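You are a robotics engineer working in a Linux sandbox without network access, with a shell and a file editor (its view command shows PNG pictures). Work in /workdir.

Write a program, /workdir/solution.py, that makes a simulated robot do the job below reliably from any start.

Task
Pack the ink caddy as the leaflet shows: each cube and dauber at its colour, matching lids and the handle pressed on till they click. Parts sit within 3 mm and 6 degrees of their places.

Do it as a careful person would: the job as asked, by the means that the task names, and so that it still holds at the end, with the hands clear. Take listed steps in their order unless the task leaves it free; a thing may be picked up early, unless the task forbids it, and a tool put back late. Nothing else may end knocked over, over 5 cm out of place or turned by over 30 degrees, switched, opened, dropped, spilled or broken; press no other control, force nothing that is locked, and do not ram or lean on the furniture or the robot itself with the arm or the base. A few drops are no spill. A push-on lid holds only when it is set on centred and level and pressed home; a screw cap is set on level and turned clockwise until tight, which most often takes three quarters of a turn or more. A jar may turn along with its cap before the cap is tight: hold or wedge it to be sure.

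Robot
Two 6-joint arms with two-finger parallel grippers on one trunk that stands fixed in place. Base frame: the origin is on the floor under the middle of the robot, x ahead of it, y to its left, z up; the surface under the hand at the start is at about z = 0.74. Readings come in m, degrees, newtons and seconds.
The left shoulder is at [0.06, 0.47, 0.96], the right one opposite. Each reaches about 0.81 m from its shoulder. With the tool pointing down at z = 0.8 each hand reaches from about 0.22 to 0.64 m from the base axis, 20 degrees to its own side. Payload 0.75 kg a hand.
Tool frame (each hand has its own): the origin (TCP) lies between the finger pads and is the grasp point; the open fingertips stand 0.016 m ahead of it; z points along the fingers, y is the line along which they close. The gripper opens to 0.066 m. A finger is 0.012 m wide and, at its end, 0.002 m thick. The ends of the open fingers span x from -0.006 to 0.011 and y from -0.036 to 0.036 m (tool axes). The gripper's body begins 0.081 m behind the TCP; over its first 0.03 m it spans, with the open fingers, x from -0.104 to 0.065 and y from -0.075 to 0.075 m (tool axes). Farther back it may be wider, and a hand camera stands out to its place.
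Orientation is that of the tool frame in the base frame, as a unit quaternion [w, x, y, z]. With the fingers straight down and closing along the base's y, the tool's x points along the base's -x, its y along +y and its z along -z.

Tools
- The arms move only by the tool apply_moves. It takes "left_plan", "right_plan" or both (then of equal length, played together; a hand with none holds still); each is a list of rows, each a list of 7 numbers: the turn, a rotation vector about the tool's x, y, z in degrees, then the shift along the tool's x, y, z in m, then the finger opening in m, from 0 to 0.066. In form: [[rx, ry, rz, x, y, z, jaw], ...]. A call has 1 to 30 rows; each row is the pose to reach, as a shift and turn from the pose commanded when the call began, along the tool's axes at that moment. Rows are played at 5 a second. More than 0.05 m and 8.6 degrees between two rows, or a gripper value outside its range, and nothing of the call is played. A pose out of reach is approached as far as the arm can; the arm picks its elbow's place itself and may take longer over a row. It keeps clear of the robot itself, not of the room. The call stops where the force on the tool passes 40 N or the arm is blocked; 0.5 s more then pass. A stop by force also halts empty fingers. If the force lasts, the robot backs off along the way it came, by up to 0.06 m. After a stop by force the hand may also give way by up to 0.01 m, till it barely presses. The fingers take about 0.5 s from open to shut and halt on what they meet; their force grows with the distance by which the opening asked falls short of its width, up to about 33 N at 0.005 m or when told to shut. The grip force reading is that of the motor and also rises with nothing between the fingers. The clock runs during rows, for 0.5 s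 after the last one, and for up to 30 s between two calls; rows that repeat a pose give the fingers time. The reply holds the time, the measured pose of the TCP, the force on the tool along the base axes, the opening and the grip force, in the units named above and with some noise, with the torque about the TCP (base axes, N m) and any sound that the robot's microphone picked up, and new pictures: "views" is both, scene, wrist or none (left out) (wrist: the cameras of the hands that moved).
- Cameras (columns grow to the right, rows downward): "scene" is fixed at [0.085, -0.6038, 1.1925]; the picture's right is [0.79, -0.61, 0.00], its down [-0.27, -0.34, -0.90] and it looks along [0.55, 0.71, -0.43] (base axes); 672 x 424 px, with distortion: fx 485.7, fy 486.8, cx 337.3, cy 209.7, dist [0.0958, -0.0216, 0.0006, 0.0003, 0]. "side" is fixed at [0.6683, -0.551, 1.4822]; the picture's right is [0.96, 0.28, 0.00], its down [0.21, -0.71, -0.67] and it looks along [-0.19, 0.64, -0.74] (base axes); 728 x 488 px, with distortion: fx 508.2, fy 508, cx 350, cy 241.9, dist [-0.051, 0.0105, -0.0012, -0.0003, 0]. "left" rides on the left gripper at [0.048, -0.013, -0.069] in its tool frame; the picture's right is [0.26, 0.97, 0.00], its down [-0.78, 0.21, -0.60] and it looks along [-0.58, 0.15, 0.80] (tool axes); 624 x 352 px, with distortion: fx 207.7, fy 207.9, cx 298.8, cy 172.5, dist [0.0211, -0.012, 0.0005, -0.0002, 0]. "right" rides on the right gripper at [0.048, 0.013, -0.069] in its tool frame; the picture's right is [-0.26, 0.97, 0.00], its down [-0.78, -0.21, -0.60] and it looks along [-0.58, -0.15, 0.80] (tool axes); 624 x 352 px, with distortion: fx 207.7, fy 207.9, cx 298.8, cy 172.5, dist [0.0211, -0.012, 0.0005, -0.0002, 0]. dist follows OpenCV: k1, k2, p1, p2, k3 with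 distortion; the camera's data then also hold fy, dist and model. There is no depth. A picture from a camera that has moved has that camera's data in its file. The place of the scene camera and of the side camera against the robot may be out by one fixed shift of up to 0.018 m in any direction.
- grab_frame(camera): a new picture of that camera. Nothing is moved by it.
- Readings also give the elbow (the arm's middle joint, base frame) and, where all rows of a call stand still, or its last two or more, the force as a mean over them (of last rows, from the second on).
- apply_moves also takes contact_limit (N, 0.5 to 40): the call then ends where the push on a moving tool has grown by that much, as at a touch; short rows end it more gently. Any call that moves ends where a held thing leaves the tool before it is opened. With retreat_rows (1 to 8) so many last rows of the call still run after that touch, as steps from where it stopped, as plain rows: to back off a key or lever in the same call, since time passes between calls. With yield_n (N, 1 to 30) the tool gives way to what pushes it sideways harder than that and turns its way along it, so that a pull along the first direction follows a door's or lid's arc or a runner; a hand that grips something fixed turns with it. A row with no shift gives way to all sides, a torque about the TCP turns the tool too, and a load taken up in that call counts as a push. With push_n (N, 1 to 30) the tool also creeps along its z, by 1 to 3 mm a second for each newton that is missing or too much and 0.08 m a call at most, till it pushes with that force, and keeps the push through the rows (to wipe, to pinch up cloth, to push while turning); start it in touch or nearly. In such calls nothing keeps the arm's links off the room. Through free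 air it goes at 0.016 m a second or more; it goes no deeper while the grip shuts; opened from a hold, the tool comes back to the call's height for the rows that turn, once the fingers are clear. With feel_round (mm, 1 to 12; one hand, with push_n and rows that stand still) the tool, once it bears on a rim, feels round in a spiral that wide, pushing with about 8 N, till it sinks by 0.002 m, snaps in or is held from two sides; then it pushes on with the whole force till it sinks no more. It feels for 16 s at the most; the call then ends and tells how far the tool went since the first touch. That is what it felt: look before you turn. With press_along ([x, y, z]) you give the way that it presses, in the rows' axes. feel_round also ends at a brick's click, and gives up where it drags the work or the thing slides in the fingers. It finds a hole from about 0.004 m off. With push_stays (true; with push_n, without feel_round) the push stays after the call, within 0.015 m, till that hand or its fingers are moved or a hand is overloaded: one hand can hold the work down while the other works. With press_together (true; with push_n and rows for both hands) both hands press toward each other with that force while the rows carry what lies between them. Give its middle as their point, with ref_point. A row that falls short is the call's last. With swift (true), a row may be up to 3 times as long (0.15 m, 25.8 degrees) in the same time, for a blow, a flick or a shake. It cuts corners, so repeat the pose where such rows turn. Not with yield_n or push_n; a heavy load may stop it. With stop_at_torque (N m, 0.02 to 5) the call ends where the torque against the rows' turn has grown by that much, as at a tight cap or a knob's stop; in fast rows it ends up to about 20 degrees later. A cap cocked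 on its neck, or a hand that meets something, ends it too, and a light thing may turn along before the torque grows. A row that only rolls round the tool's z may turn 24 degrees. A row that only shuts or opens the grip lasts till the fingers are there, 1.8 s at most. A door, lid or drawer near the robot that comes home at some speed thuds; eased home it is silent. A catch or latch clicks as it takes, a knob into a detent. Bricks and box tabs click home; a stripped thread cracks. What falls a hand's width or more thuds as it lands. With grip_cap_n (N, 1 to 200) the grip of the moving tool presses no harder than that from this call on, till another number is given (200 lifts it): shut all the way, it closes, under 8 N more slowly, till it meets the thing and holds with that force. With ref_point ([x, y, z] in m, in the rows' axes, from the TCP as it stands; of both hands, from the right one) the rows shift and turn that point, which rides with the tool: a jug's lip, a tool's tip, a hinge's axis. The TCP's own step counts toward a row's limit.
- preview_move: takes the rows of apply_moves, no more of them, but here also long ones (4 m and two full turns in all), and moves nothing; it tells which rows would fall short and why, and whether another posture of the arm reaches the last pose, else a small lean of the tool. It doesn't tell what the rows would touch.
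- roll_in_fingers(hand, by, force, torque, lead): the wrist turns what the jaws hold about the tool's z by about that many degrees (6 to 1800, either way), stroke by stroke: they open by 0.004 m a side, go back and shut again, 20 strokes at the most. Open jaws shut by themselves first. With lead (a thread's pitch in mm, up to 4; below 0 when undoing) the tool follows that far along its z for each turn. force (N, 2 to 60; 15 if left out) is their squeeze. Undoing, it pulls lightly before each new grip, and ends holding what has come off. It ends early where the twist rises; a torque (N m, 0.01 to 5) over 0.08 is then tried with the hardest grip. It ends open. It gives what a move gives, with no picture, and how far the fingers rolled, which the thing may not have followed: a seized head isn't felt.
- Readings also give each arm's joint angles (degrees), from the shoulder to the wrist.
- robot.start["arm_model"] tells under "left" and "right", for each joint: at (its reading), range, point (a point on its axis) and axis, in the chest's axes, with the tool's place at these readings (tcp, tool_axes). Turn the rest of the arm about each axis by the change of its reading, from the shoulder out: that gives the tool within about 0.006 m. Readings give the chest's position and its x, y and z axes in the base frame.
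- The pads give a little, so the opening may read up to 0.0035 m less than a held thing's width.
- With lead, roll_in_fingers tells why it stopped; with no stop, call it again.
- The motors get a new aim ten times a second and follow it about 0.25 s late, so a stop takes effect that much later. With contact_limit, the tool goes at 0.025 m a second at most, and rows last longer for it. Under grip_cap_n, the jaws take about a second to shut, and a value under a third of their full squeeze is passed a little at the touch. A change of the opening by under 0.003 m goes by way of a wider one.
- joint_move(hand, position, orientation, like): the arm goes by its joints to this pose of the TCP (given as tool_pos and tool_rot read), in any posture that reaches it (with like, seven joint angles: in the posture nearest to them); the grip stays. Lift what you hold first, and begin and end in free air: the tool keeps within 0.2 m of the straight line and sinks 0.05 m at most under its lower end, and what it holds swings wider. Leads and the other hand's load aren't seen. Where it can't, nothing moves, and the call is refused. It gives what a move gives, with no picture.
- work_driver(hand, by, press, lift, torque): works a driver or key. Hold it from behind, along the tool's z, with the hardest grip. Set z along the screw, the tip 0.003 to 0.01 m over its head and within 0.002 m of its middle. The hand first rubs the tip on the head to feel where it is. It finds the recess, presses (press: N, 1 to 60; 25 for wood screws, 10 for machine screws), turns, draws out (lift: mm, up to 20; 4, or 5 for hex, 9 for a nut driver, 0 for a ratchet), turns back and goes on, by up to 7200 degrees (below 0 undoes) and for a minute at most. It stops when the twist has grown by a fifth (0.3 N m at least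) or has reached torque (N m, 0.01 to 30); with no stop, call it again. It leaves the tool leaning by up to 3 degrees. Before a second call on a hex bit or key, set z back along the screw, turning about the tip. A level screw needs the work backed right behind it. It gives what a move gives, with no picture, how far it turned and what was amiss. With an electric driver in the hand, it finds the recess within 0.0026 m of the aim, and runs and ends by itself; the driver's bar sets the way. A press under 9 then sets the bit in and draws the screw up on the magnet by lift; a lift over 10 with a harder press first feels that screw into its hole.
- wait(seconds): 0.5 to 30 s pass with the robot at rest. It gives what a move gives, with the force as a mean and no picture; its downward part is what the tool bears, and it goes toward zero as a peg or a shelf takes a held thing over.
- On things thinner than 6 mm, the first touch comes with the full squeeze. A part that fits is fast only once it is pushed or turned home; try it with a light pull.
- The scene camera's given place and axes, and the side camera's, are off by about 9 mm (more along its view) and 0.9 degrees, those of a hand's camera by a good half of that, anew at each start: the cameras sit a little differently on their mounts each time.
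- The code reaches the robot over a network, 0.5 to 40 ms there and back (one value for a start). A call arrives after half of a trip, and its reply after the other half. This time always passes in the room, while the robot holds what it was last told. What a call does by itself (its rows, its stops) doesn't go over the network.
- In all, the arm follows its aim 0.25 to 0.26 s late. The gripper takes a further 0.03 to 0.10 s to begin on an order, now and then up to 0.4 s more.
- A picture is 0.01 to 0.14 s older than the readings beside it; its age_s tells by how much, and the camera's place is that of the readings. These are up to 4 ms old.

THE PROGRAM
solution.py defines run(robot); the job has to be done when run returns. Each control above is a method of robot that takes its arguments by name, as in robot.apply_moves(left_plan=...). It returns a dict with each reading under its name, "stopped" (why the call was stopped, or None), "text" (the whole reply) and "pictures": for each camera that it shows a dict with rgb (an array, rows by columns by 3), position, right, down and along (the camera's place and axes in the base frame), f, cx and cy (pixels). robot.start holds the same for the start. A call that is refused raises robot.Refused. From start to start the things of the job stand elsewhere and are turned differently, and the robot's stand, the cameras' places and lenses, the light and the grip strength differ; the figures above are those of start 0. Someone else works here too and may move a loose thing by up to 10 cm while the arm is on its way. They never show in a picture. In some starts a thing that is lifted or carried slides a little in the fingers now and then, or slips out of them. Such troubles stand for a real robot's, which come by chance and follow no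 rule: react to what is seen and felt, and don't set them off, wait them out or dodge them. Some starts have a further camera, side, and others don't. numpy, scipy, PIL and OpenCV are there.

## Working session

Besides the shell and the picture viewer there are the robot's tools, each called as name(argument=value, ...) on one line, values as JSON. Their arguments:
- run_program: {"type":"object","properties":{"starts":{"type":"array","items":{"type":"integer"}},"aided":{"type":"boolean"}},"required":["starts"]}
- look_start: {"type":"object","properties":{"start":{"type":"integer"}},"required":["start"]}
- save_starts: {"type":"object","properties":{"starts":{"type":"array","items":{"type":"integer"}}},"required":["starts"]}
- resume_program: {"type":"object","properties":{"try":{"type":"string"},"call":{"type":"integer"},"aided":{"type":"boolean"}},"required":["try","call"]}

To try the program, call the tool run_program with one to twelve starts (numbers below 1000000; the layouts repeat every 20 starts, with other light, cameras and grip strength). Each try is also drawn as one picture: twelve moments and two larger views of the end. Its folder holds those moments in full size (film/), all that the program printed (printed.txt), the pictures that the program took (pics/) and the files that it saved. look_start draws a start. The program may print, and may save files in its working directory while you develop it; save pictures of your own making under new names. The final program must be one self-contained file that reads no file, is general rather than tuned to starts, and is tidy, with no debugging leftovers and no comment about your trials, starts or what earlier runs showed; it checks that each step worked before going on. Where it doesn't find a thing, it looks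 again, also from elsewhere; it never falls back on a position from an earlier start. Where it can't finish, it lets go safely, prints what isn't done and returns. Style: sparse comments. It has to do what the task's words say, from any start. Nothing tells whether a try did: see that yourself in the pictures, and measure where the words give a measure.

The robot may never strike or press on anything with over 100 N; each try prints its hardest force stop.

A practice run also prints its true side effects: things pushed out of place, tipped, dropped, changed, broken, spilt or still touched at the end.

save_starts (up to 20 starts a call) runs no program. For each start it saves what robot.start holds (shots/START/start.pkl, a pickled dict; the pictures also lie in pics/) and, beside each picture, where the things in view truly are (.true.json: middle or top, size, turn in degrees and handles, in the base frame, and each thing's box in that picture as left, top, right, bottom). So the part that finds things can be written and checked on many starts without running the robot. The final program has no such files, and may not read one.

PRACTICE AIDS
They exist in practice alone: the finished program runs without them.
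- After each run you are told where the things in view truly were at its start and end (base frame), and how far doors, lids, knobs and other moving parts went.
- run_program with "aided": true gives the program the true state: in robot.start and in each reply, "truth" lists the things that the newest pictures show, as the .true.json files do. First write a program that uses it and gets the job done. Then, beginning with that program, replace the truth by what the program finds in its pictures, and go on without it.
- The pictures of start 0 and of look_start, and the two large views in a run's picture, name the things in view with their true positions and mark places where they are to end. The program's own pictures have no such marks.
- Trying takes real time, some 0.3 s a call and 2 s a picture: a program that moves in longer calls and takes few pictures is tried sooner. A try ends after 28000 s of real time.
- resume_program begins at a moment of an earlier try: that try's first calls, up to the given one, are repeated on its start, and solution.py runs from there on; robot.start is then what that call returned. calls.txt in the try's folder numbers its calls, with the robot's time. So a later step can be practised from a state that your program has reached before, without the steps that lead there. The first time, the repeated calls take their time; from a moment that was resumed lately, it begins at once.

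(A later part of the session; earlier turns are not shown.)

run_program(starts=[39,22,29,30,34,47,51,53,55,56,58,41], aided=true)

```text
start 39: the program ran to its end; ended at 1465 s after 850 calls; force stops 1, the hardest at 53 N; side effects: caddy green is still touched; picture: runs/027_start39/film.png
truly, at the start (base frame, m): weighted ink caddy middle [0.502, 0.064, 0.756], turned -95.0 degrees; red ink cube middle [0.459, 0.333, 0.759], turned -155.0 degrees; red dauber middle [0.573, 0.385, 0.773], turned 56.0 degrees; orange ink cube middle [0.524, 0.382, 0.759], turned 70.0 degrees; orange dauber middle [0.581, 0.177, 0.756], turned 35.0 degrees; yellow ink cube middle [0.358, 0.234, 0.75], turned 157.0 degrees; yellow dauber middle [0.598, 0.35, 0.773], turned -90.0 degrees; green ink cube middle [0.534, 0.258, 0.759], turned -90.0 degrees; green dauber middle [0.654, 0.238, 0.748], turned -86.0 degrees; blue ink cube middle [0.534, 0.33, 0.759], turned -90.0 degrees; blue dauber middle [0.767, 0.334, 0.764], turned 75.0 degrees; purple ink cube middle [0.463, 0.457, 0.759], turned -1.0 degrees; purple dauber middle [0.598, 0.31, 0.773], turned -90.0 degrees; red lid middle [0.521, -0.34, 0.754], turned -18.0 degrees; orange lid middle [0.468, -0.33, 0.754], turned 7.0 degrees; yellow lid middle [0.525, -0.172, 0.754], turned 171.0 degrees
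truly, at the end (base frame, m): weighted ink caddy middle [0.348, 0.031, 0.756], turned -90.0 degrees; red ink cube middle [0.343, 0.34, 0.75], turned 120.0 degrees; red dauber middle [0.573, 0.385, 0.773], turned 56.0 degrees; orange ink cube middle [0.266, 0.283, 0.75], turned 61.0 degrees; orange dauber middle [0.587, 0.176, 0.748], turned 37.0 degrees; yellow ink cube middle [0.344, 0.223, 0.75], turned 150.0 degrees; yellow dauber middle [0.598, 0.35, 0.773], turned -90.0 degrees; green ink cube middle [0.296, 0.085, 0.787], turned -91.0 degrees; green dauber middle [0.654, 0.238, 0.748], turned -86.0 degrees; blue ink cube middle [0.534, 0.33, 0.759], turned -90.0 degrees; blue dauber middle [0.767, 0.334, 0.764], turned 75.0 degrees; purple ink cube middle [0.463, 0.457, 0.759], turned -1.0 degrees; purple dauber middle [0.598, 0.31, 0.773], turned -90.0 degrees; red lid middle [0.521, -0.34, 0.754], turned -18.0 degrees; orange lid middle [0.468, -0.33, 0.754], turned 7.0 degrees; yellow lid middle [0.525, -0.172, 0.754], turned 171.0 degrees
red cube, it doesn't go in
red cube, it doesn't go in
orange cube, it doesn't go in
orange cube, the left arm was held up
orange cube, it doesn't go in
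orange cube, it doesn't go in
yellow cube, it doesn't go in
yellow cube, it doesn't go in
yellow cube, it doesn't go in
yellow cube, it doesn't go in
green cube, it doesn't sit in the fingers as it should
green cube, it doesn't sit in the fingers as it should
^^^^^^^^^^^^^^^^^^
  File "solution.py", line 1837, in insert
    caddy = self.hover(arm, place, observer)
  File "solution.py", line 1822, in hover
    move(arm, tool if plain > SURE or move is not Arm.slide else moved(tool, 0.012 * Z + self.random.uniform(-8, 8, 3) * MM))
    ~~~~^^^^^^^^^^^^^^^^^^^^^^^^^^^^^^^^^^^^^^^^^^^^^^^^^^^^^^^^^^^^^^^^^^^^^^^^^^^^^^^^^^^^^^^^^^^^^^^^^^^^^^^^^^^^^^^^^^^^^
  File "solution.py", line 1607, in travel
    arm.play(best[0])
    ~~~~~~~~^^^^^^^^^
  File "solution.py", line 1111, in play
    self.send(rows[k:k + 30])
    ~~~~~~~~~^^^^^^^^^^^^^^^^
  File "solution.py", line 1086, in send
    self.read(self.robot.apply_moves(**{f"{self.hand}_plan": rows}, views="none"))
              ~~~~~~~~~~~~~~~~~~~~~~^^^^^^^^^^^^^^^^^^^^^^^^^^^^^^^^^^^^^^^^^^^^^
  File "solution.py", line 2044, in call
    raise RuntimeError("dev cut-off")
RuntimeError: dev cut-off

start 22: the program ran to its end; ended at 1045 s after 507 calls; force stops 0; side effects: none; picture: runs/027_start22/film.png
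truly, at the start (base frame, m): weighted ink caddy middle [0.519, 0.04, 0.756], turned -86.0 degrees; red ink cube middle [0.442, 0.333, 0.759], turned 67.0 degrees; red dauber middle [0.657, 0.409, 0.764], turned 117.0 degrees; orange ink cube middle [0.499, 0.436, 0.759], turned 75.0 degrees; orange dauber middle [0.584, 0.176, 0.748], turned 180.0 degrees; yellow ink cube middle [0.426, 0.256, 0.756], turned -179.0 degrees; yellow dauber middle [0.572, 0.358, 0.773], turned 10.0 degrees; green ink cube middle [0.534, 0.258, 0.759], turned -90.0 degrees; green dauber middle [0.62, 0.207, 0.773], turned 100.0 degrees; blue ink cube middle [0.526, 0.359, 0.759], turned -74.0 degrees; blue dauber middle [0.598, 0.43, 0.773], turned -90.0 degrees; purple ink cube middle [0.416, 0.439, 0.754], turned -81.0 degrees; purple dauber middle [0.598, 0.31, 0.773], turned -90.0 degrees; red lid middle [0.546, -0.305, 0.754], turned -88.0 degrees; orange lid middle [0.45, -0.355, 0.753], turned 147.0 degrees; yellow lid middle [0.559, -0.127, 0.754], turned 40.0 degrees
truly, at the end (base frame, m): weighted ink caddy middle [0.327, 0.008, 0.756], turned -84.0 degrees; red ink cube middle [0.372, 0.07, 0.764], turned 96.0 degrees; red dauber middle [0.335, 0.066, 0.784], turned 64.0 degrees; orange ink cube middle [0.378, 0.015, 0.764], turned 96.0 degrees; orange dauber middle [0.342, 0.01, 0.784], turned -72.0 degrees; yellow ink cube middle [0.384, -0.041, 0.764], turned 6.0 degrees; yellow dauber middle [0.348, -0.046, 0.784], turned -28.0 degrees; green ink cube middle [0.27, 0.058, 0.764], turned -84.0 degrees; green dauber middle [0.305, 0.063, 0.784], turned 121.0 degrees; blue ink cube middle [0.277, 0.003, 0.764], turned -84.0 degrees; blue dauber middle [0.312,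 0.007, 0.784], turned -84.0 degrees; purple ink cube middle [0.283, -0.054, 0.764], turned -84.0 degrees; purple dauber middle [0.319, -0.05, 0.784], turned -84.0 degrees; red lid middle [0.372, 0.07, 0.774], turned -84.0 degrees; orange lid middle [0.378, 0.015, 0.774], turned -83.0 degrees; yellow lid middle [0.384, -0.041, 0.774], turned 6.0 degrees
purple dauber, things are not as they were last seen
The caddy is packed.

start 29: the program ran to its end; ended at 1009 s after 514 calls; force stops 0; side effects: none; picture: runs/027_start29/film.png
truly, at the start (base frame, m): weighted ink caddy middle [0.513, 0.035, 0.756], turned -88.0 degrees; red ink cube middle [0.349, 0.342, 0.75], turned 2.0 degrees; red dauber middle [0.598, 0.39, 0.773], turned -90.0 degrees; orange ink cube middle [0.55, 0.443, 0.759], turned 2.0 degrees; orange dauber middle [0.595, 0.185, 0.764], turned 75.0 degrees; yellow ink cube middle [0.408, 0.229, 0.75], turned -19.0 degrees; yellow dauber middle [0.598, 0.35, 0.773], turned -90.0 degrees; green ink cube middle [0.534, 0.258, 0.759], turned -90.0 degrees; green dauber middle [0.598, 0.23, 0.773], turned -90.0 degrees; blue ink cube middle [0.534, 0.342, 0.759], turned -21.0 degrees; blue dauber middle [0.659, 0.327, 0.764], turned -82.0 degrees; purple ink cube middle [0.488, 0.428, 0.759], turned 40.0 degrees; purple dauber middle [0.62, 0.291, 0.773], turned 80.0 degrees; red lid middle [0.554, -0.355, 0.753], turned 148.0 degrees; orange lid middle [0.282, -0.194, 0.745], turned -157.0 degrees; yellow lid middle [0.554, -0.132, 0.754], turned 109.0 degrees
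truly, at the end (base frame, m): weighted ink caddy middle [0.328, 0.041, 0.756], turned -86.0 degrees; red ink cube middle [0.375, 0.101, 0.764], turned 4.0 degrees; red dauber middle [0.338, 0.098, 0.784], turned -85.0 degrees; orange ink cube middle [0.379, 0.045, 0.764], turned 4.0 degrees; orange dauber middle [0.342, 0.042, 0.784], turned 21.0 degrees; yellow ink cube middle [0.384, -0.011, 0.764], turned 4.0 degrees; yellow dauber middle [0.347, -0.014, 0.784], turned -133.0 degrees; green ink cube middle [0.273, 0.093, 0.764], turned -85.0 degrees; green dauber middle [0.308, 0.095, 0.784], turned -70.0 degrees; blue ink cube middle [0.276, 0.036, 0.764], turned 4.0 degrees; blue dauber middle [0.312, 0.04, 0.784], turned -78.0 degrees; purple ink cube middle [0.281, -0.019, 0.764], turned 4.0 degrees; purple dauber middle [0.316, -0.016, 0.784], turned 103.0 degrees; red lid middle [0.375, 0.101, 0.774], turned -175.0 degrees; orange lid middle [0.379, 0.045, 0.774], turned 94.0 degrees; yellow lid middle [0.384, -0.011, 0.774], turned 94.0 degrees
The caddy is packed.

start 30: the program ran to its end; ended at 1079 s after 542 calls; force stops 0; side effects: none; picture: runs/027_start30/film.png
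truly, at the start (base frame, m): weighted ink caddy middle [0.485, 0.001, 0.756], turned 114.0 degrees; red ink cube middle [0.436, 0.289, 0.759], turned -15.0 degrees; red dauber middle [0.563, 0.399, 0.773], turned -155.0 degrees; orange ink cube middle [0.509, 0.376, 0.759], turned -141.0 degrees; orange dauber middle [0.654, 0.186, 0.764], turned 7.0 degrees; yellow ink cube middle [0.401, 0.2, 0.75], turned -17.0 degrees; yellow dauber middle [0.598, 0.3, 0.773], turned -90.0 degrees; green ink cube middle [0.516, 0.167, 0.759], turned 2.0 degrees; green dauber middle [0.598, 0.18, 0.773], turned -90.0 degrees; blue ink cube middle [0.545, 0.259, 0.759], turned -27.0 degrees; blue dauber middle [0.651, 0.397, 0.764], turned 130.0 degrees; purple ink cube middle [0.428, 0.417, 0.756], turned -158.0 degrees; purple dauber middle [0.651, 0.252, 0.748], turned 91.0 degrees; red lid middle [0.498, -0.462, 0.745], turned 69.0 degrees; orange lid middle [0.42, -0.374, 0.751], turned -45.0 degrees; yellow lid middle [0.534, -0.198, 0.754], turned -90.0 degrees
truly, at the end (base frame, m): weighted ink caddy middle [0.325, -0.007, 0.756], turned 109.0 degrees; red ink cube middle [0.294, -0.076, 0.764], turned 19.0 degrees; red dauber middle [0.328, -0.065, 0.784], turned 150.0 degrees; orange ink cube middle [0.277, -0.024, 0.764], turned -162.0 degrees; orange dauber middle [0.31, -0.011, 0.784], turned -65.0 degrees; yellow ink cube middle [0.26, 0.031, 0.764], turned 19.0 degrees; yellow dauber middle [0.293, 0.041, 0.784], turned -163.0 degrees; green ink cube middle [0.391, -0.044, 0.764], turned -71.0 degrees; green dauber middle [0.357, -0.055, 0.784], turned -71.0 degrees; blue ink cube middle [0.373, 0.009, 0.764], turned 19.0 degrees; blue dauber middle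 [0.339, -0.002, 0.784], turned 148.0 degrees; purple ink cube middle [0.356, 0.062, 0.764], turned -71.0 degrees; purple dauber middle [0.321, 0.052, 0.784], turned 105.0 degrees; red lid middle [0.294, -0.076, 0.774], turned 109.0 degrees; orange lid middle [0.277, -0.024, 0.774], turned -72.0 degrees; yellow lid middle [0.26, 0.031, 0.774], turned -71.0 degrees
The caddy is packed.

start 34: the program ran to its end; ended at 965 s after 486 calls; force stops 0; side effects: none; picture: runs/027_start34/film.png
truly, at the start (base frame, m): weighted ink caddy middle [0.505, 0.051, 0.756], turned -81.0 degrees; red ink cube middle [0.4, 0.278, 0.75], turned -37.0 degrees; red dauber middle [0.654, 0.448, 0.764], turned 153.0 degrees; orange ink cube middle [0.531, 0.444, 0.759], turned 178.0 degrees; orange dauber middle [0.617, 0.189, 0.764], turned -123.0 degrees; yellow ink cube middle [0.466, 0.244, 0.759], turned 125.0 degrees; yellow dauber middle [0.598, 0.35, 0.773], turned -90.0 degrees; green ink cube middle [0.534, 0.258, 0.759], turned -90.0 degrees; green dauber middle [0.55, 0.202, 0.773], turned 147.0 degrees; blue ink cube middle [0.534, 0.33, 0.759], turned -90.0 degrees; blue dauber middle [0.593, 0.485, 0.748], turned 1.0 degrees; purple ink cube middle [0.422, 0.419, 0.756], turned -44.0 degrees; purple dauber middle [0.657, 0.311, 0.764], turned -138.0 degrees; red lid middle [0.482, -0.328, 0.754], turned -9.0 degrees; orange lid middle [0.442, -0.275, 0.754], turned 97.0 degrees; yellow lid middle [0.508, -0.101, 0.754], turned -173.0 degrees
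truly, at the end (base frame, m): weighted ink caddy middle [0.329, 0.025, 0.756], turned -80.0 degrees; red ink cube middle [0.37, 0.089, 0.764], turned 10.0 degrees; red dauber middle [0.334, 0.083, 0.784], turned 103.0 degrees; orange ink cube middle [0.38, 0.033, 0.764], turned -171.0 degrees; orange dauber middle [0.344, 0.028, 0.784], turned -144.0 degrees; yellow ink cube middle [0.39, -0.022, 0.764], turned -170.0 degrees; yellow dauber middle [0.353, -0.028, 0.784], turned -125.0 degrees; green ink cube middle [0.27, 0.07, 0.764], turned -80.0 degrees; green dauber middle [0.304, 0.078, 0.784], turned 172.0 degrees; blue ink cube middle [0.28, 0.017, 0.764], turned -80.0 degrees; blue dauber middle [0.314, 0.022, 0.784], turned -164.0 degrees; purple ink cube middle [0.288, -0.04, 0.764], turned 10.0 degrees; purple dauber middle [0.323, -0.033, 0.784], turned -124.0 degrees; red lid middle [0.37, 0.089, 0.774], turned -80.0 degrees; orange lid middle [0.38, 0.033, 0.774], turned 99.0 degrees; yellow lid middle [0.39, -0.022, 0.774], turned -171.0 degrees
The caddy is packed.

start 47: the program ran to its end; ended at 1169 s after 593 calls; force stops 0; side effects: none; picture: runs/027_start47/film.png
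truly, at the start (base frame, m): weighted ink caddy middle [0.531, 0.058, 0.756], turned 85.0 degrees; red ink cube middle [0.405, 0.346, 0.75], turned 150.0 degrees; red dauber middle [0.65, 0.375, 0.748], turned -90.0 degrees; orange ink cube middle [0.533, 0.45, 0.759], turned 82.0 degrees; orange dauber middle [0.563, 0.267, 0.773], turned 122.0 degrees; yellow ink cube middle [0.402, 0.253, 0.75], turned 115.0 degrees; yellow dauber middle [0.647, 0.3, 0.764], turned 159.0 degrees; green ink cube middle [0.506, 0.211, 0.759], turned 1.0 degrees; green dauber middle [0.655, 0.234, 0.748], turned 96.0 degrees; blue ink cube middle [0.534, 0.33, 0.759], turned -90.0 degrees; blue dauber middle [0.599, 0.483, 0.764], turned -125.0 degrees; purple ink cube middle [0.472, 0.432, 0.759], turned -62.0 degrees; purple dauber middle [0.598, 0.31, 0.773], turned -90.0 degrees; red lid middle [0.491, -0.389, 0.745], turned 145.0 degrees; orange lid middle [0.424, -0.314, 0.751], turned 147.0 degrees; yellow lid middle [0.543, -0.144, 0.754], turned -92.0 degrees
truly, at the end (base frame, m): weighted ink caddy middle [0.323, 0.04, 0.756], turned 86.0 degrees; red ink cube middle [0.268, -0.014, 0.764], turned 176.0 degrees; red dauber middle [0.304, -0.015, 0.784], turned 23.0 degrees; orange ink cube middle [0.272, 0.044, 0.764], turned 86.0 degrees; orange dauber middle [0.308, 0.041, 0.784], turned 103.0 degrees; yellow ink cube middle [0.276, 0.098, 0.764], turned 177.0 degrees; yellow dauber middle [0.311, 0.096, 0.784], turned 139.0 degrees; green ink cube middle [0.37, -0.02, 0.764], turned -4.0 degrees; green dauber middle [0.334, -0.017, 0.784], turned -106.0 degrees; blue ink cube middle [0.374, 0.036, 0.764], turned -93.0 degrees; blue dauber middle [0.338,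 0.038, 0.784], turned -128.0 degrees; purple ink cube middle [0.378, 0.093, 0.764], turned -94.0 degrees; purple dauber middle [0.341, 0.094, 0.784], turned -80.0 degrees; red lid middle [0.268, -0.014, 0.774], turned 176.0 degrees; orange lid middle [0.272, 0.044, 0.774], turned 176.0 degrees; yellow lid middle [0.276, 0.098, 0.774], turned -93.0 degrees
The caddy is packed.

start 51: the program ran to its end; ended at 1082 s after 543 calls; force stops 0; side effects: none; picture: runs/027_start51/film.png
truly, at the start (base frame, m): weighted ink caddy middle [0.486, 0.059, 0.756], turned 16.0 degrees; red ink cube middle [0.47, 0.33, 0.759], turned -90.0 degrees; red dauber middle [0.653, 0.439, 0.748], turned 91.0 degrees; orange ink cube middle [0.545, 0.392, 0.759], turned 34.0 degrees; orange dauber middle [0.651, 0.292, 0.748], turned -89.0 degrees; yellow ink cube middle [0.413, 0.243, 0.75], turned -166.0 degrees; yellow dauber middle [0.708, 0.338, 0.764], turned -116.0 degrees; green ink cube middle [0.497, 0.208, 0.759], turned 103.0 degrees; green dauber middle [0.644, 0.194, 0.764], turned 135.0 degrees; blue ink cube middle [0.553, 0.313, 0.759], turned -163.0 degrees; blue dauber middle [0.644, 0.377, 0.764], turned 164.0 degrees; purple ink cube middle [0.427, 0.391, 0.756], turned -103.0 degrees; purple dauber middle [0.598, 0.31, 0.773], turned -90.0 degrees; red lid middle [0.529, -0.273, 0.754], turned -65.0 degrees; orange lid middle [0.388, -0.235, 0.745], turned 82.0 degrees; yellow lid middle [0.531, -0.083, 0.752], turned 77.0 degrees
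truly, at the end (base frame, m): weighted ink caddy middle [0.323, 0.006, 0.756], turned 27.0 degrees; red ink cube middle [0.25, 0.026, 0.764], turned -154.0 degrees; red dauber middle [0.266, -0.006, 0.784], turned 43.0 degrees; orange ink cube middle [0.301, 0.052, 0.764], turned -63.0 degrees; orange dauber middle [0.317, 0.02, 0.784], turned 70.0 degrees; yellow ink cube middle [0.35, 0.077, 0.764], turned 117.0 degrees; yellow dauber middle [0.366, 0.045, 0.784], turned -164.0 degrees; green ink cube middle [0.295, -0.064, 0.764], turned 27.0 degrees; green dauber middle [0.28, -0.033, 0.784], turned 102.0 degrees; blue ink cube middle [0.346, -0.039, 0.764], turned 117.0 degrees; blue dauber middle [0.331, -0.008, 0.784], turned 114.0 degrees; purple ink cube middle [0.396, -0.014, 0.764], turned -64.0 degrees; purple dauber middle [0.38, 0.018, 0.784], turned -139.0 degrees; red lid middle [0.25, 0.026, 0.774], turned 25.0 degrees; orange lid middle [0.301, 0.052, 0.774], turned -153.0 degrees; yellow lid middle [0.35, 0.077, 0.774], turned 117.0 degrees
The caddy is packed.

start 53: the program ran to its end; ended at 1390 s after 850 calls; force stops 0; side effects: none; picture: runs/027_start53/film.png
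truly, at the start (base frame, m): weighted ink caddy middle [0.494, 0.052, 0.756], turned -93.0 degrees; red ink cube middle [0.451, 0.292, 0.759], turned 178.0 degrees; red dauber middle [0.701, 0.383, 0.764], turned 68.0 degrees; orange ink cube middle [0.534, 0.402, 0.759], turned -90.0 degrees; orange dauber middle [0.659, 0.118, 0.764], turned -139.0 degrees; yellow ink cube middle [0.41, 0.198, 0.75], turned -100.0 degrees; yellow dauber middle [0.722, 0.341, 0.764], turned 115.0 degrees; green ink cube middle [0.548, 0.19, 0.756], turned -167.0 degrees; green dauber middle [0.662, 0.272, 0.748], turned 88.0 degrees; blue ink cube middle [0.534, 0.33, 0.759], turned -90.0 degrees; blue dauber middle [0.659, 0.476, 0.764], turned -70.0 degrees; purple ink cube middle [0.426, 0.381, 0.756], turned -166.0 degrees; purple dauber middle [0.598, 0.31, 0.773], turned -90.0 degrees; red lid middle [0.523, -0.364, 0.751], turned -150.0 degrees; orange lid middle [0.328, -0.302, 0.745], turned -53.0 degrees; yellow lid middle [0.544, -0.105, 0.754], turned -30.0 degrees
truly, at the end (base frame, m): weighted ink caddy middle [0.329, 0.035, 0.756], turned -89.0 degrees; red ink cube middle [0.336, 0.302, 0.75], turned 151.0 degrees; red dauber middle [0.701, 0.383, 0.764], turned 68.0 degrees; orange ink cube middle [0.38, 0.035, 0.764], turned -89.0 degrees; orange dauber middle [0.659, 0.118, 0.764], turned -139.0 degrees; yellow ink cube middle [0.38, -0.021, 0.764], turned -89.0 degrees; yellow dauber middle [0.722, 0.341, 0.764], turned 115.0 degrees; green ink cube middle [0.278, 0.09, 0.764], turned -90.0 degrees; green dauber middle [0.662, 0.272, 0.748], turned 88.0 degrees; blue ink cube middle [0.279, 0.034, 0.764], turned -89.0 degrees; blue dauber middle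 [0.659, 0.476, 0.764], turned -70.0 degrees; purple ink cube middle [0.278, 0.223, 0.75], turned 121.0 degrees; purple dauber middle [0.598, 0.31, 0.773], turned -90.0 degrees; red lid middle [0.523, -0.364, 0.751], turned -150.0 degrees; orange lid middle [0.328, -0.302, 0.745], turned -53.0 degrees; yellow lid middle [0.544, -0.105, 0.754], turned -30.0 degrees
red cube, it doesn't go in
red cube, it doesn't go in
red cube, it doesn't go in
orange cube, it doesn't go in
orange cube, it doesn't go in
orange cube, it doesn't go in
green cube, it doesn't sit in the fingers as it should
purple cube, it doesn't go in
purple cube, it doesn't go in
^^^^^^^^^^^^^^^^^^^^^^^^^^^^^^^^^^^^
  File "solution.py", line 1807, in put_down
    self.release(arm, part.width + 13 * MM, -arm.pose[:3, 2])
    ~~~~~~~~~~~~^^^^^^^^^^^^^^^^^^^^^^^^^^^^^^^^^^^^^^^^^^^^^
  File "solution.py", line 1797, in release
    arm.slide(moved(arm.pose, 0.045 * way), 0.015)
    ~~~~~~~~~^^^^^^^^^^^^^^^^^^^^^^^^^^^^^^^^^^^^^
  File "solution.py", line 1125, in slide
    self.play(self.line(self.target, T, step))
    ~~~~~~~~~^^^^^^^^^^^^^^^^^^^^^^^^^^^^^^^^^
  File "solution.py", line 1111, in play
    self.send(rows[k:k + 30])
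    ~~~~~~~~~^^^^^^^^^^^^^^^^
  File "solution.py", line 1086, in send
    self.read(self.robot.apply_moves(**{f"{self.hand}_plan": rows}, views="none"))
              ~~~~~~~~~~~~~~~~~~~~~~^^^^^^^^^^^^^^^^^^^^^^^^^^^^^^^^^^^^^^^^^^^^^
  File "solution.py", line 2044, in call
    raise RuntimeError("dev cut-off")
RuntimeError: dev cut-off

start 55: the program ran to its end; ended at 975 s after 506 calls; force stops 0; side effects: none; picture: runs/027_start55/film.png
truly, at the start (base frame, m): weighted ink caddy middle [0.518, 0.014, 0.756], turned -95.0 degrees; red ink cube middle [0.449, 0.278, 0.759], turned -77.0 degrees; red dauber middle [0.502, 0.48, 0.764], turned -48.0 degrees; orange ink cube middle [0.406, 0.445, 0.75], turned 153.0 degrees; orange dauber middle [0.598, 0.22, 0.773], turned -90.0 degrees; yellow ink cube middle [0.47, 0.208, 0.759], turned -90.0 degrees; yellow dauber middle [0.656, 0.372, 0.764], turned 134.0 degrees; green ink cube middle [0.534, 0.208, 0.759], turned -90.0 degrees; green dauber middle [0.65, 0.242, 0.764], turned 176.0 degrees; blue ink cube middle [0.506, 0.295, 0.759], turned -111.0 degrees; blue dauber middle [0.721, 0.309, 0.764], turned -36.0 degrees; purple ink cube middle [0.455, 0.356, 0.759], turned -94.0 degrees; purple dauber middle [0.56, 0.257, 0.773], turned -153.0 degrees; red lid middle [0.584, -0.352, 0.754], turned 2.0 degrees; orange lid middle [0.473, -0.347, 0.754], turned 84.0 degrees; yellow lid middle [0.513, -0.182, 0.754], turned 132.0 degrees
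truly, at the end (base frame, m): weighted ink caddy middle [0.325, 0.028, 0.756], turned -93.0 degrees; red ink cube middle [0.379, 0.081, 0.764], turned -93.0 degrees; red dauber middle [0.343, 0.084, 0.784], turned -82.0 degrees; orange ink cube middle [0.376, 0.025, 0.764], turned 177.0 degrees; orange dauber middle [0.34, 0.028, 0.784], turned -124.0 degrees; yellow ink cube middle [0.372, -0.031, 0.764], turned -93.0 degrees; yellow dauber middle [0.337, -0.029, 0.784], turned 86.0 degrees; green ink cube middle [0.276, 0.086, 0.764], turned -93.0 degrees; green dauber middle [0.313, 0.085, 0.784], turned -173.0 degrees; blue ink cube middle [0.275, 0.031, 0.764], turned -94.0 degrees; blue dauber middle [0.31, 0.029, 0.784], turned -25.0 degrees; purple ink cube middle [0.272, -0.026, 0.764], turned -93.0 degrees; purple dauber middle [0.306, -0.026, 0.784], turned -138.0 degrees; red lid middle [0.379, 0.081, 0.774], turned 87.0 degrees; orange lid middle [0.376, 0.025, 0.774], turned 87.0 degrees; yellow lid middle [0.372, -0.031, 0.774], turned 87.0 degrees
yellow cube, it is not as it seemed
The caddy is packed.

start 56: the program ran to its end; ended at 1541 s after 776 calls; force stops 0; side effects: none; picture: runs/027_start56/film.png
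truly, at the start (base frame, m): weighted ink caddy middle [0.512, 0.048, 0.756], turned -92.0 degrees; red ink cube middle [0.409, 0.306, 0.75], turned 60.0 degrees; red dauber middle [0.553, 0.449, 0.773], turned -57.0 degrees; orange ink cube middle [0.537, 0.383, 0.759], turned -17.0 degrees; orange dauber middle [0.652, 0.228, 0.764], turned -57.0 degrees; yellow ink cube middle [0.445, 0.236, 0.759], turned -56.0 degrees; yellow dauber middle [0.656, 0.331, 0.764], turned 173.0 degrees; green ink cube middle [0.536, 0.239, 0.759], turned 129.0 degrees; green dauber middle [0.598, 0.23, 0.773], turned -90.0 degrees; blue ink cube middle [0.534, 0.33, 0.759], turned -90.0 degrees; blue dauber middle [0.652, 0.436, 0.764], turned -156.0 degrees; purple ink cube middle [0.345, 0.26, 0.75], turned 136.0 degrees; purple dauber middle [0.654, 0.291, 0.764], turned -98.0 degrees; red lid middle [0.548, -0.334, 0.754], turned -134.0 degrees; orange lid middle [0.473, -0.349, 0.754], turned -83.0 degrees; yellow lid middle [0.516, -0.162, 0.754], turned -133.0 degrees
truly, at the end (base frame, m): weighted ink caddy middle [0.338, 0.059, 0.756], turned -90.0 degrees; red ink cube middle [0.388, 0.115, 0.764], turned 90.0 degrees; red dauber middle [0.352, 0.115, 0.784], turned -81.0 degrees; orange ink cube middle [0.389, 0.06, 0.764], turned -90.0 degrees; orange dauber middle [0.352, 0.06, 0.784], turned -101.0 degrees; yellow ink cube middle [0.389, 0.003, 0.764], turned 0.0 degrees; yellow dauber middle [0.359, -0.012, 0.78], turned -169.0 degrees; green ink cube middle [0.287, 0.115, 0.764], turned -180.0 degrees; green dauber middle [0.322, 0.115, 0.784], turned -61.0 degrees; blue ink cube middle [0.287, 0.06, 0.764], turned -90.0 degrees; blue dauber middle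 [0.322, 0.059, 0.784], turned -154.0 degrees; purple ink cube middle [0.286, 0.003, 0.764], turned 180.0 degrees; purple dauber middle [0.319, -0.011, 0.78], turned -3.0 degrees; red lid middle [0.388, 0.115, 0.774], turned -90.0 degrees; orange lid middle [0.389, 0.06, 0.774], turned -91.0 degrees; yellow lid middle [0.389, 0.003, 0.774], turned 180.0 degrees
handle, things are not as they were last seen
handle, it isn't firmly in its place
handle, things are not as they were last seen
handle, the right arm was held up
handle, things are not as they were last seen
purple dauber, the left arm was held up
purple dauber, the left arm was held up
purple dauber, the left arm was held up
purple dauber, the left arm was held up
purple dauber, the left arm was held up
purple dauber, the left arm was held up
purple dauber, the left arm was held up
purple dauber, the left arm was held up
purple dauber, the left arm was held up
purple dauber, the left arm was held up
purple dauber, the left arm was held up
Not packed: purple dauber

start 58: the program ran to its end; ended at 956 s after 483 calls; force stops 0; side effects: none; picture: runs/027_start58/film.png
truly, at the start (base frame, m): weighted ink caddy middle [0.497, 0.048, 0.756], turned -85.0 degrees; red ink cube middle [0.478, 0.291, 0.759], turned -137.0 degrees; red dauber middle [0.659, 0.431, 0.764], turned -156.0 degrees; orange ink cube middle [0.513, 0.411, 0.759], turned -161.0 degrees; orange dauber middle [0.598, 0.27, 0.773], turned -90.0 degrees; yellow ink cube middle [0.326, 0.227, 0.75], turned -23.0 degrees; yellow dauber middle [0.575, 0.318, 0.773], turned -118.0 degrees; green ink cube middle [0.534, 0.258, 0.759], turned -90.0 degrees; green dauber middle [0.649, 0.194, 0.764], turned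 40.0 degrees; blue ink cube middle [0.534, 0.33, 0.759], turned -90.0 degrees; blue dauber middle [0.571, 0.527, 0.764], turned 94.0 degrees; purple ink cube middle [0.44, 0.44, 0.759], turned 90.0 degrees; purple dauber middle [0.652, 0.346, 0.764], turned 145.0 degrees; red lid middle [0.56, -0.311, 0.754], turned -138.0 degrees; orange lid middle [0.422, -0.314, 0.745], turned -70.0 degrees; yellow lid middle [0.541, -0.135, 0.754], turned -89.0 degrees
truly, at the end (base frame, m): weighted ink caddy middle [0.325, 0.04, 0.756], turned -83.0 degrees; red ink cube middle [0.369, 0.101, 0.764], turned -83.0 degrees; red dauber middle [0.333, 0.098, 0.784], turned 166.0 degrees; orange ink cube middle [0.376, 0.046, 0.764], turned -174.0 degrees; orange dauber middle [0.34, 0.042, 0.784], turned -114.0 degrees; yellow ink cube middle [0.382, -0.01, 0.764], turned 7.0 degrees; yellow dauber middle [0.346, -0.013, 0.784], turned -156.0 degrees; green ink cube middle [0.268, 0.089, 0.764], turned -83.0 degrees; green dauber middle [0.303, 0.095, 0.784], turned 61.0 degrees; blue ink cube middle [0.274, 0.034, 0.764], turned -83.0 degrees; blue dauber middle [0.31, 0.039, 0.784], turned 102.0 degrees; purple ink cube middle [0.28, -0.022, 0.764], turned 97.0 degrees; purple dauber middle [0.316, -0.016, 0.784], turned 145.0 degrees; red lid middle [0.369, 0.101, 0.774], turned -173.0 degrees; orange lid middle [0.376, 0.046, 0.774], turned -83.0 degrees; yellow lid middle [0.382, -0.01, 0.774], turned -84.0 degrees
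red cube, it is not as it seemed
The caddy is packed.

start 41: the program ran to its end; ended at 1087 s after 518 calls; force stops 0; side effects: none; picture: runs/027_start41/film.png
truly, at the start (base frame, m): weighted ink caddy middle [0.544, 0.035, 0.756], turned 175.0 degrees; red ink cube middle [0.468, 0.312, 0.759], turned -90.0 degrees; red dauber middle [0.607, 0.466, 0.748], turned 1.0 degrees; orange ink cube middle [0.531, 0.416, 0.759], turned 114.0 degrees; orange dauber middle [0.596, 0.252, 0.773], turned -90.0 degrees; yellow ink cube middle [0.504, 0.176, 0.757], turned -166.0 degrees; yellow dauber middle [0.596, 0.332, 0.773], turned -90.0 degrees; green ink cube middle [0.532, 0.24, 0.759], turned -90.0 degrees; green dauber middle [0.651, 0.28, 0.764], turned 127.0 degrees; blue ink cube middle [0.529, 0.3, 0.759], turned -103.0 degrees; blue dauber middle [0.691, 0.37, 0.764], turned 116.0 degrees; purple ink cube middle [0.423, 0.42, 0.756], turned 17.0 degrees; purple dauber middle [0.73, 0.312, 0.764], turned -131.0 degrees; red lid middle [0.557, -0.31, 0.754], turned -94.0 degrees; orange lid middle [0.28, -0.251, 0.745], turned 109.0 degrees; yellow lid middle [0.571, -0.137, 0.754], turned -23.0 degrees
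truly, at the end (base frame, m): weighted ink caddy middle [0.325, 0.014, 0.756], turned 176.0 degrees; red ink cube middle [0.376, -0.041, 0.764], turned 176.0 degrees; red dauber middle [0.607, 0.466, 0.748], turned 1.0 degrees; orange ink cube middle [0.321, -0.036, 0.764], turned -4.0 degrees; orange dauber middle [0.596, 0.252, 0.773], turned -90.0 degrees; yellow ink cube middle [0.265, -0.032, 0.764], turned 176.0 degrees; yellow dauber middle [0.596, 0.332, 0.773], turned -90.0 degrees; green ink cube middle [0.384, 0.061, 0.764], turned 175.0 degrees; green dauber middle [0.651, 0.28, 0.764], turned 127.0 degrees; blue ink cube middle [0.328, 0.065, 0.764], turned 176.0 degrees; blue dauber middle [0.691, 0.37, 0.764], turned 116.0 degrees; purple ink cube middle [0.272, 0.069, 0.764], turned -94.0 degrees; purple dauber middle [0.73, 0.312, 0.764], turned -131.0 degrees; red lid middle [0.557, -0.31, 0.754], turned -94.0 degrees; orange lid middle [0.28, -0.251, 0.745], turned 109.0 degrees; yellow lid middle [0.571, -0.137, 0.754], turned -23.0 degrees
red cube, it is not as it seemed
red lid, it is not as it seemed
red lid, things are not as they were last seen
red lid, things are not as they were last seen
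red lid, things are not as they were last seen
orange lid, things are not as they were last seen
orange lid, things are not as they were last seen
orange lid, things are not as they were last seen
orange lid, things are not as they were last seen
yellow lid, it is not as it seemed
yellow lid, things are not as they were last seen
yellow lid, it is not as it seemed
yellow lid, things are not as they were last seen
purple lid, things are not as they were last seen
purple lid, things are not as they were last seen
purple lid, things are not as they were last seen
purple lid, things are not as they were last seen
red lid, things are not as they were last seen
red lid, things are not as they were last seen
red lid, things are not as they were last seen
red lid, things are not as they were last seen
orange lid, things are not as they were last seen
orange lid, things are not as they were last seen
orange lid, things are not as they were last seen
orange lid, things are not as they were last seen
yellow lid, it is not as it seemed
yellow lid, things are not as they were last seen
yellow lid, it is not as it seemed
yellow lid, things are not as they were last seen
purple lid, things are not as they were last seen
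purple lid, things are not as they were last seen
purple lid, things are not as they were last seen
purple lid, things are not as they were last seen
red lid, it is not as it seemed
red lid, things are not as they were last seen
red lid, things are not as they were last seen
red lid, things are not as they were last seen
orange lid, things are not as they were last seen
orange lid, things are not as they were last seen
orange lid, things are not as they were last seen
orange lid, things are not as they were last seen
yellow lid, it is not as it seemed
yellow lid, things are not as they were last seen
yellow lid, it is not as it seemed
yellow lid, things are not as they were last seen
purple lid, things are not as they were last seen
purple lid, things are not as they were last seen
purple lid, it is not as it seemed
purple lid, things are not as they were last seen
Not packed: red lid, orange lid, yellow lid, purple lid, red dauber, orange dauber, yellow dauber, green dauber, blue dauber, purple dauber, handle
```

```bash
cd /workdir; head -120 runs/027_start39/log.txt | cut -c1-230
```

```text
   4    4.6     1   fingers left 0.89
   6    9.2     1   fingers right 0.96
  10   19.4     3     fit sight_caddy 0.91 256 [-2.5 -5.9 -4. ][3.2 5.6 0.1]
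  13   31.3     3     fit sight_caddy 0.08 25 [-1.   3.7  1.7][ 3.9  0.9 -0. ]
  15   36.0     4     fit sight_caddy 0.14 38 [ 3.4  1.1 -2. ][0.4 1.1 0.2]
  15   36.0     6   solve 4 rms [0.2 0.2 0.  0.  0.1 0.2] max [0.3 0.4 0.1 0.1 0.1 0.3]
  15   36.0     7   caddy [493.2  62.9 740. ][ 0.   0.  85.8] {'name': 'weighted ink caddy', 'centre': [0.502, 0.064, 0.756], 'size': [0.2, 0.164, 0.032], 'yaw': -95.0, 'tilt': 0, 'foot_top_z': [0.74, 0.772]}
  40   81.0    18   solve 17 rms [0.3 0.3 0.3 1.1 1.2 0.9] max [0.5 1.  0.7 4.2 4.4 1.9]
  58  157.6    67    red cube [455.  330.8 760.4] 0
  58  157.6    67    orange cube [521.1 379.7 759.8] 0
  58  157.6    67    yellow cube [353.4 232.3 749.8] 0
  58  157.6    67    green cube [530.1 255.2 758.8] 0
  58  157.6    67    blue cube [530.5 327.5 759.8] 0
  58  157.6    67    purple cube [460.7 455.5 759.3] 0
  58  157.6    67    red lid [ 513.4 -344.2  755.4] 0
  58  157.6    67    orange lid [ 460.7 -334.2  756.1] 0
  58  157.6    67    yellow lid [ 516.7 -176.5  756. ] 0
  58  157.6    67    green lid [410.1 -86.1 745. ] 0
  58  157.6    67    blue lid [ 436.8 -222.4  756.8] 0
  58  157.6    67    purple lid [ 526.6 -224.6  755.1] 0
  58  157.6    67    red dauber [569.7 381.4 773.7] 0
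  58  157.6    67    orange dauber [575.6 173.3 756.4] 63
  58  157.6    67    yellow dauber [594.  346.4 773.4] 0
  58  157.6    67    green dauber [649.  233.2 748.9] 90
  58  157.6    67    blue dauber [762.5 328.1 764. ] 0
  58  157.6    67    purple dauber [592.9 305.3 774.3] 0
  58  157.6    67    handle [ 589.1 -224.2  794.5] 0
  58  157.6    67 advance red cube 1 caddy [495.   60.7]
  58  157.6    69   move green lid right pitch 7.5 open 46 from [410.1 -86.1 745. ] tilt 0 lean 7 to [ 340. -160.  740.] tilt 0 lean 7
  61  167.8    70     update  [-0.1 -0.8  0.7][-0.  -0.1 -0.3]  []
  63  170.1    71     close 0.62 [-0.2 -0.1  0.8][-0.  -0.   0.6] 
  65  173.4    71     work miss [-0.4 -0.2  0.2] [-0.7, 0.2, 1.0]
  66  174.6    71     gripped 0.0323
  70  184.4    72     held 0.82 [ 0.2 -0.  -0.8][ 0.2 -0.6 -0.3]
  72  188.3    72     work miss [1.7 1.  2.3] [-4.7, -3.0, 8.8]
  75  192.5    72 advance red cube 2 caddy [495.   60.7]
  79  204.8    72     settled [-0.1 -0.2  2.5]
  80  207.0    72     work miss [-0.1 -0.4 11. ] [-4.8, 4.0, 24.8]
  82  215.1    72     work miss [13.7  5.   9.8] [17.2, -3.1, 7.8]
  86  220.9    73     fit sight_caddy 0.90 258 [-0.1 -6.6  1.5][-0.   0.1 -5.9]
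  88  224.6    73     fit sight_caddy 0.90 230 [-0.1  0.4  1.2][-0.1  0.2 -0.1]
  91  236.9    73     fit sight_caddy 0.82 230 [-2.5 -0.5  1.3][0.8 0.2 0.7]
  93  240.6    73     fit sight_caddy 0.90 228 [ 0.9 -0.7  1.5][ 0.1 -0.   0. ]
  93  240.6    75   solve 21 rms [0.3 0.3 0.2 1.2 1.2 0.9] max [0.8 0.9 0.7 4.5 4.9 1.7]
  93  240.6    75   caddy [347.   22.2 740. ][ 0.   0.  87.5] {'name': 'weighted ink caddy', 'centre': [0.353, 0.024, 0.756], 'size': [0.2, 0.164, 0.032], 'yaw': -92.0, 'tilt': 0, 'foot_top_z': [0.74, 0.772]}
  93  240.6    75 advance red cube 3 caddy [347.   22.2]
  93  240.6    75   move red cube left pitch 7.5 open 46 from [455.  330.8 760.4] tilt 0 lean 7 PACK lean 7
  96  252.3    76     update  [ 2.  -0.6 -1.2][ 0.   0.  -0.1] err [-1.9 -2.   0.2] tilt 0/0 []
  98  254.5    76     close 0.93 [ 0.2 -0.  -0.7][0.1 0.  0. ] err [-1.7 -1.9 -0.5] tilt 0/0
 100  257.3    76     work miss [-0.6 -0.2  0.1] [0.8, 0.0, 3.5]
 101  258.4    76     gripped 0.0319
 104  265.5    77     held 0.52 [-1.   0.1  2. ][-0.1 -1.3  0.3]
 105  267.3    77     settled [-0.2 -0.2  0.8]
 106  269.1    77     work [ 1.8 -0.7  6.4][-4.9 -4.8  0.2] [-5.6, 5.0, 9.8]
 107  272.3    77     work [0.4 1.7 3.8][ 0.1 -0.1 -0. ] [-6.2, 7.0, 16.1]
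 111  277.6    78     held 0.54 [-0.1  0.1  0.1][ 0.1 -0.1  0. ]
 113  280.8    78     settled [-0.1  0.1  0.1]
 114  282.6    78     work [1.2 0.8 6. ][-4.7 -4.9  0.1] [1.2, -0.8, 11.5]
 115  285.8    78     work [0.4 1.8 4.1][ 0.4 -0.1  0.2] [-4.7, 5.4, 14.5]
 119  291.0    79     held 0.55 [ 0.   0.5 -0.2][-0.1  0.6  0.3]
 123  296.1    79     settled [ 0.2 -1.8  1.2]
 124  298.1    79     work [-0.3 -1.8  5.3][-5.1 -4.9  0.3] [0.9, -4.1, 8.5]
 125  301.3    79     work [-0.1  0.6  4.2][ 0. -0.  0.] [-5.4, 5.1, 15.5]
 129  306.5    80     held 0.52 [ 0.   0.2 -0.1][-0.1  0.2 -0.1]
 131  309.7    80     settled [ 0.5  0.3 -0.2]
 132  311.4    80     work [ 0.1 -0.7  6. ][-4.7 -4.8 -0.3] [1.8, -0.9, 12.0]
 133  314.6    80     work [0.5 0.7 4.2][ 0.2 -0.1  0.2] [-6.0, 7.1, 14.6]
 137  319.9    81     held 0.55 [-0.2  0.1  0.3][-0.1  0.2  0.1]
 140  323.9    81     settled [0.4 0.4 0.7]
 141  325.7    81     work [ 1.7 -0.5  5.7][-4.7 -4.7  0.1] [-0.8, -1.4, 11.5]
 142  328.9    81     work [1.6 1.5 3.8][ 0.  -0.   0.2] [-6.0, 7.9, 14.9]
 146  334.1    83     held 0.56 [-0.1 -0.1  0.1][-0.1 -0.  -0.1]
 149  338.3    83     settled [-0.1  0.   0.2]
 150  340.1    83     work [0.6 0.4 5.4][-4.6 -5.  -0.4] [2.4, -1.0, 12.9]
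 151  343.3    83     work [-0.4  1.9  4. ][ 0.2 -0.4  0.3] [-7.2, 9.2, 17.0]
 153  345.9    83   SETBACK red cube, it doesn't go in
 157  355.8    86     held 0.54 [ 0.5 -0.  -1.3][-0.1  1.7  0.4]
 159  360.0    86     work miss [-3.   0.6 -0.1] [-1.3, 0.3, 7.7]
 162  363.9    86 advance red cube 4 caddy [347.  22.]
 162  363.9    86   move red cube left pitch 7.5 open 46 from [340. 340. 750.] tilt 0 lean 7 PACK lean 7
 164  365.8    86     update  [-2.8  0.4  0.3][ 0.  -0.  -0.1] err [-3.1 -1.4  0.3] tilt 0/0 []
 166  367.6    86     close 0.90 [ 0.4 -0.1 -0.3][-0.  -0.1 -0.2] err [-3.  -1.7  0. ] tilt 0/0
 168  370.4    87     work miss [-0.3 -0.6 -0.6] [1.9, -0.6, 3.6]
 169  371.5    87     gripped 0.0318
 172  378.5    87     held 0.58 [ 1.4  0.9 -1.8][0.3 4.  0.6]
 176  383.4    87     settled [0.1 0.  1.2]
 177  385.3    87     work [ 1.2 -1.8  8.7][-4.8 -5.2 -0.2] [-2.4, 2.6, 12.5]
 178  388.5    88     work [-2.4 -2.1  7. ][-0.3  0.1 -0.3] [-9.8, 8.5, 18.7]
 182  393.7    89     held 0.57 [ 0.7  0.4 -0.7][-0.1  1.7  0.5]
 183  396.2    89     settled [-0.2 -0.2  0.1]
 184  398.0    89     work [ 1.9 -2.3  9.4][-5.2 -5.   0.1] [-5.7, 5.0, 13.0]
 188  403.4    90     held 0.50 [ 0.4  0.1 -0.6][-0.1  1.6  0.1]
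 189  405.7    90     settled [-0.3 -0.4 -2.1]
 190  407.3    90     work [ 2.2 -1.5  9.7][-4.7 -5.7 -0.3] [-1.0, 0.9, 19.4]
 194  412.7    91     held 0.58 [ 0.8  0.  -1.3][0.  3.7 0.2]
 197  417.1    91     settled [0.2 0.4 0.1]
 198  418.8    91     work [ 3.5 -2.8 10.7][-5.  -5.7 -0.5] [-5.7, 5.5, 15.2]
 202  424.1    92     held 0.57 [-0.7  0.3  0.7][0.4 0.6 0.1]
 205  428.3    92     settled [-0.1  0.5 -0.3]
 206  430.0    92     work [ 3.3 -3.8 10.6][-5.1 -5.6 -0.2] [-3.7, 4.5, 14.0]
 210  435.6    93     held 0.54 [-0.3  0.2  0.4][-0.1 -0.5  0. ]
 212  438.4    93     settled [ 0.1  0.2 -0.4]
 213  440.1    93     work [ 2.  -0.9  7.6][-4.6 -5.3 -0.7] [0.3, -1.2, 11.5]
 214  443.3    93     work [-0.5  0.6  8.5][-0.2 -0.5  0.1] [-9.7, 10.0, 20.9]
 216  446.0    93   SETBACK red cube, it doesn't go in
 220  456.6    97     held 0.72 [-2.3  1.5  2.2][ 0.3 -3.3  0.2]
 222  460.8    97     work miss [-0. -1.  2.] [-9.3, 8.0, 20.2]
 225  464.8    97 advance orange cube 1 caddy [346.6  21.9]
 225  464.8    97   move orange cube left pitch 7.5 open 46 from [522.6 379.7 758.7] tilt 0 lean 7 PACK lean 7
 227  468.6    99     update  [-0.5 -0.2 -0.1][ 0.   0.1 -0.4] err [-2.  -2.3 -0.4] tilt 0/0 []
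 229  472.7   100     close 0.92 [-0.1 -0.4 -0.4][ 0.  -0.1  0.4] err [-2.2 -2.7 -0.7] tilt 0/0
 231  475.5   100     work miss [-0.2  0.1  0.3] [0.4, 0.4, 2.1]
 232  476.6   100     gripped 0.0321
 235  485.0   101     held 0.52 [ 1.1  0.9 -1.5][-0.   3.4  0.3]
 237  488.3   101     settled [-0.3 -0.2  0.4]
 238  490.0   101     work [ 1.8 -2.2  7.9][-5.2 -4.9 -0.1] [-6.6, 7.0, 12.2]
 239  493.2   101     work [-2.2 -1.4  5.9][-0.1  0.2 -0.1] [-8.0, 8.8, 16.8]
 243  498.4   102     held 0.58 [ 0.7  0.2 -0.7][0.1 2.  0.3]
 245  501.4   102     settled [ 0.1  0.6 -1.1]
 246  503.0   102     work [ 1.8 -1.7  8.4][-5.  -4.9 -0.1] [-6.6, 7.9, 11.4]
```

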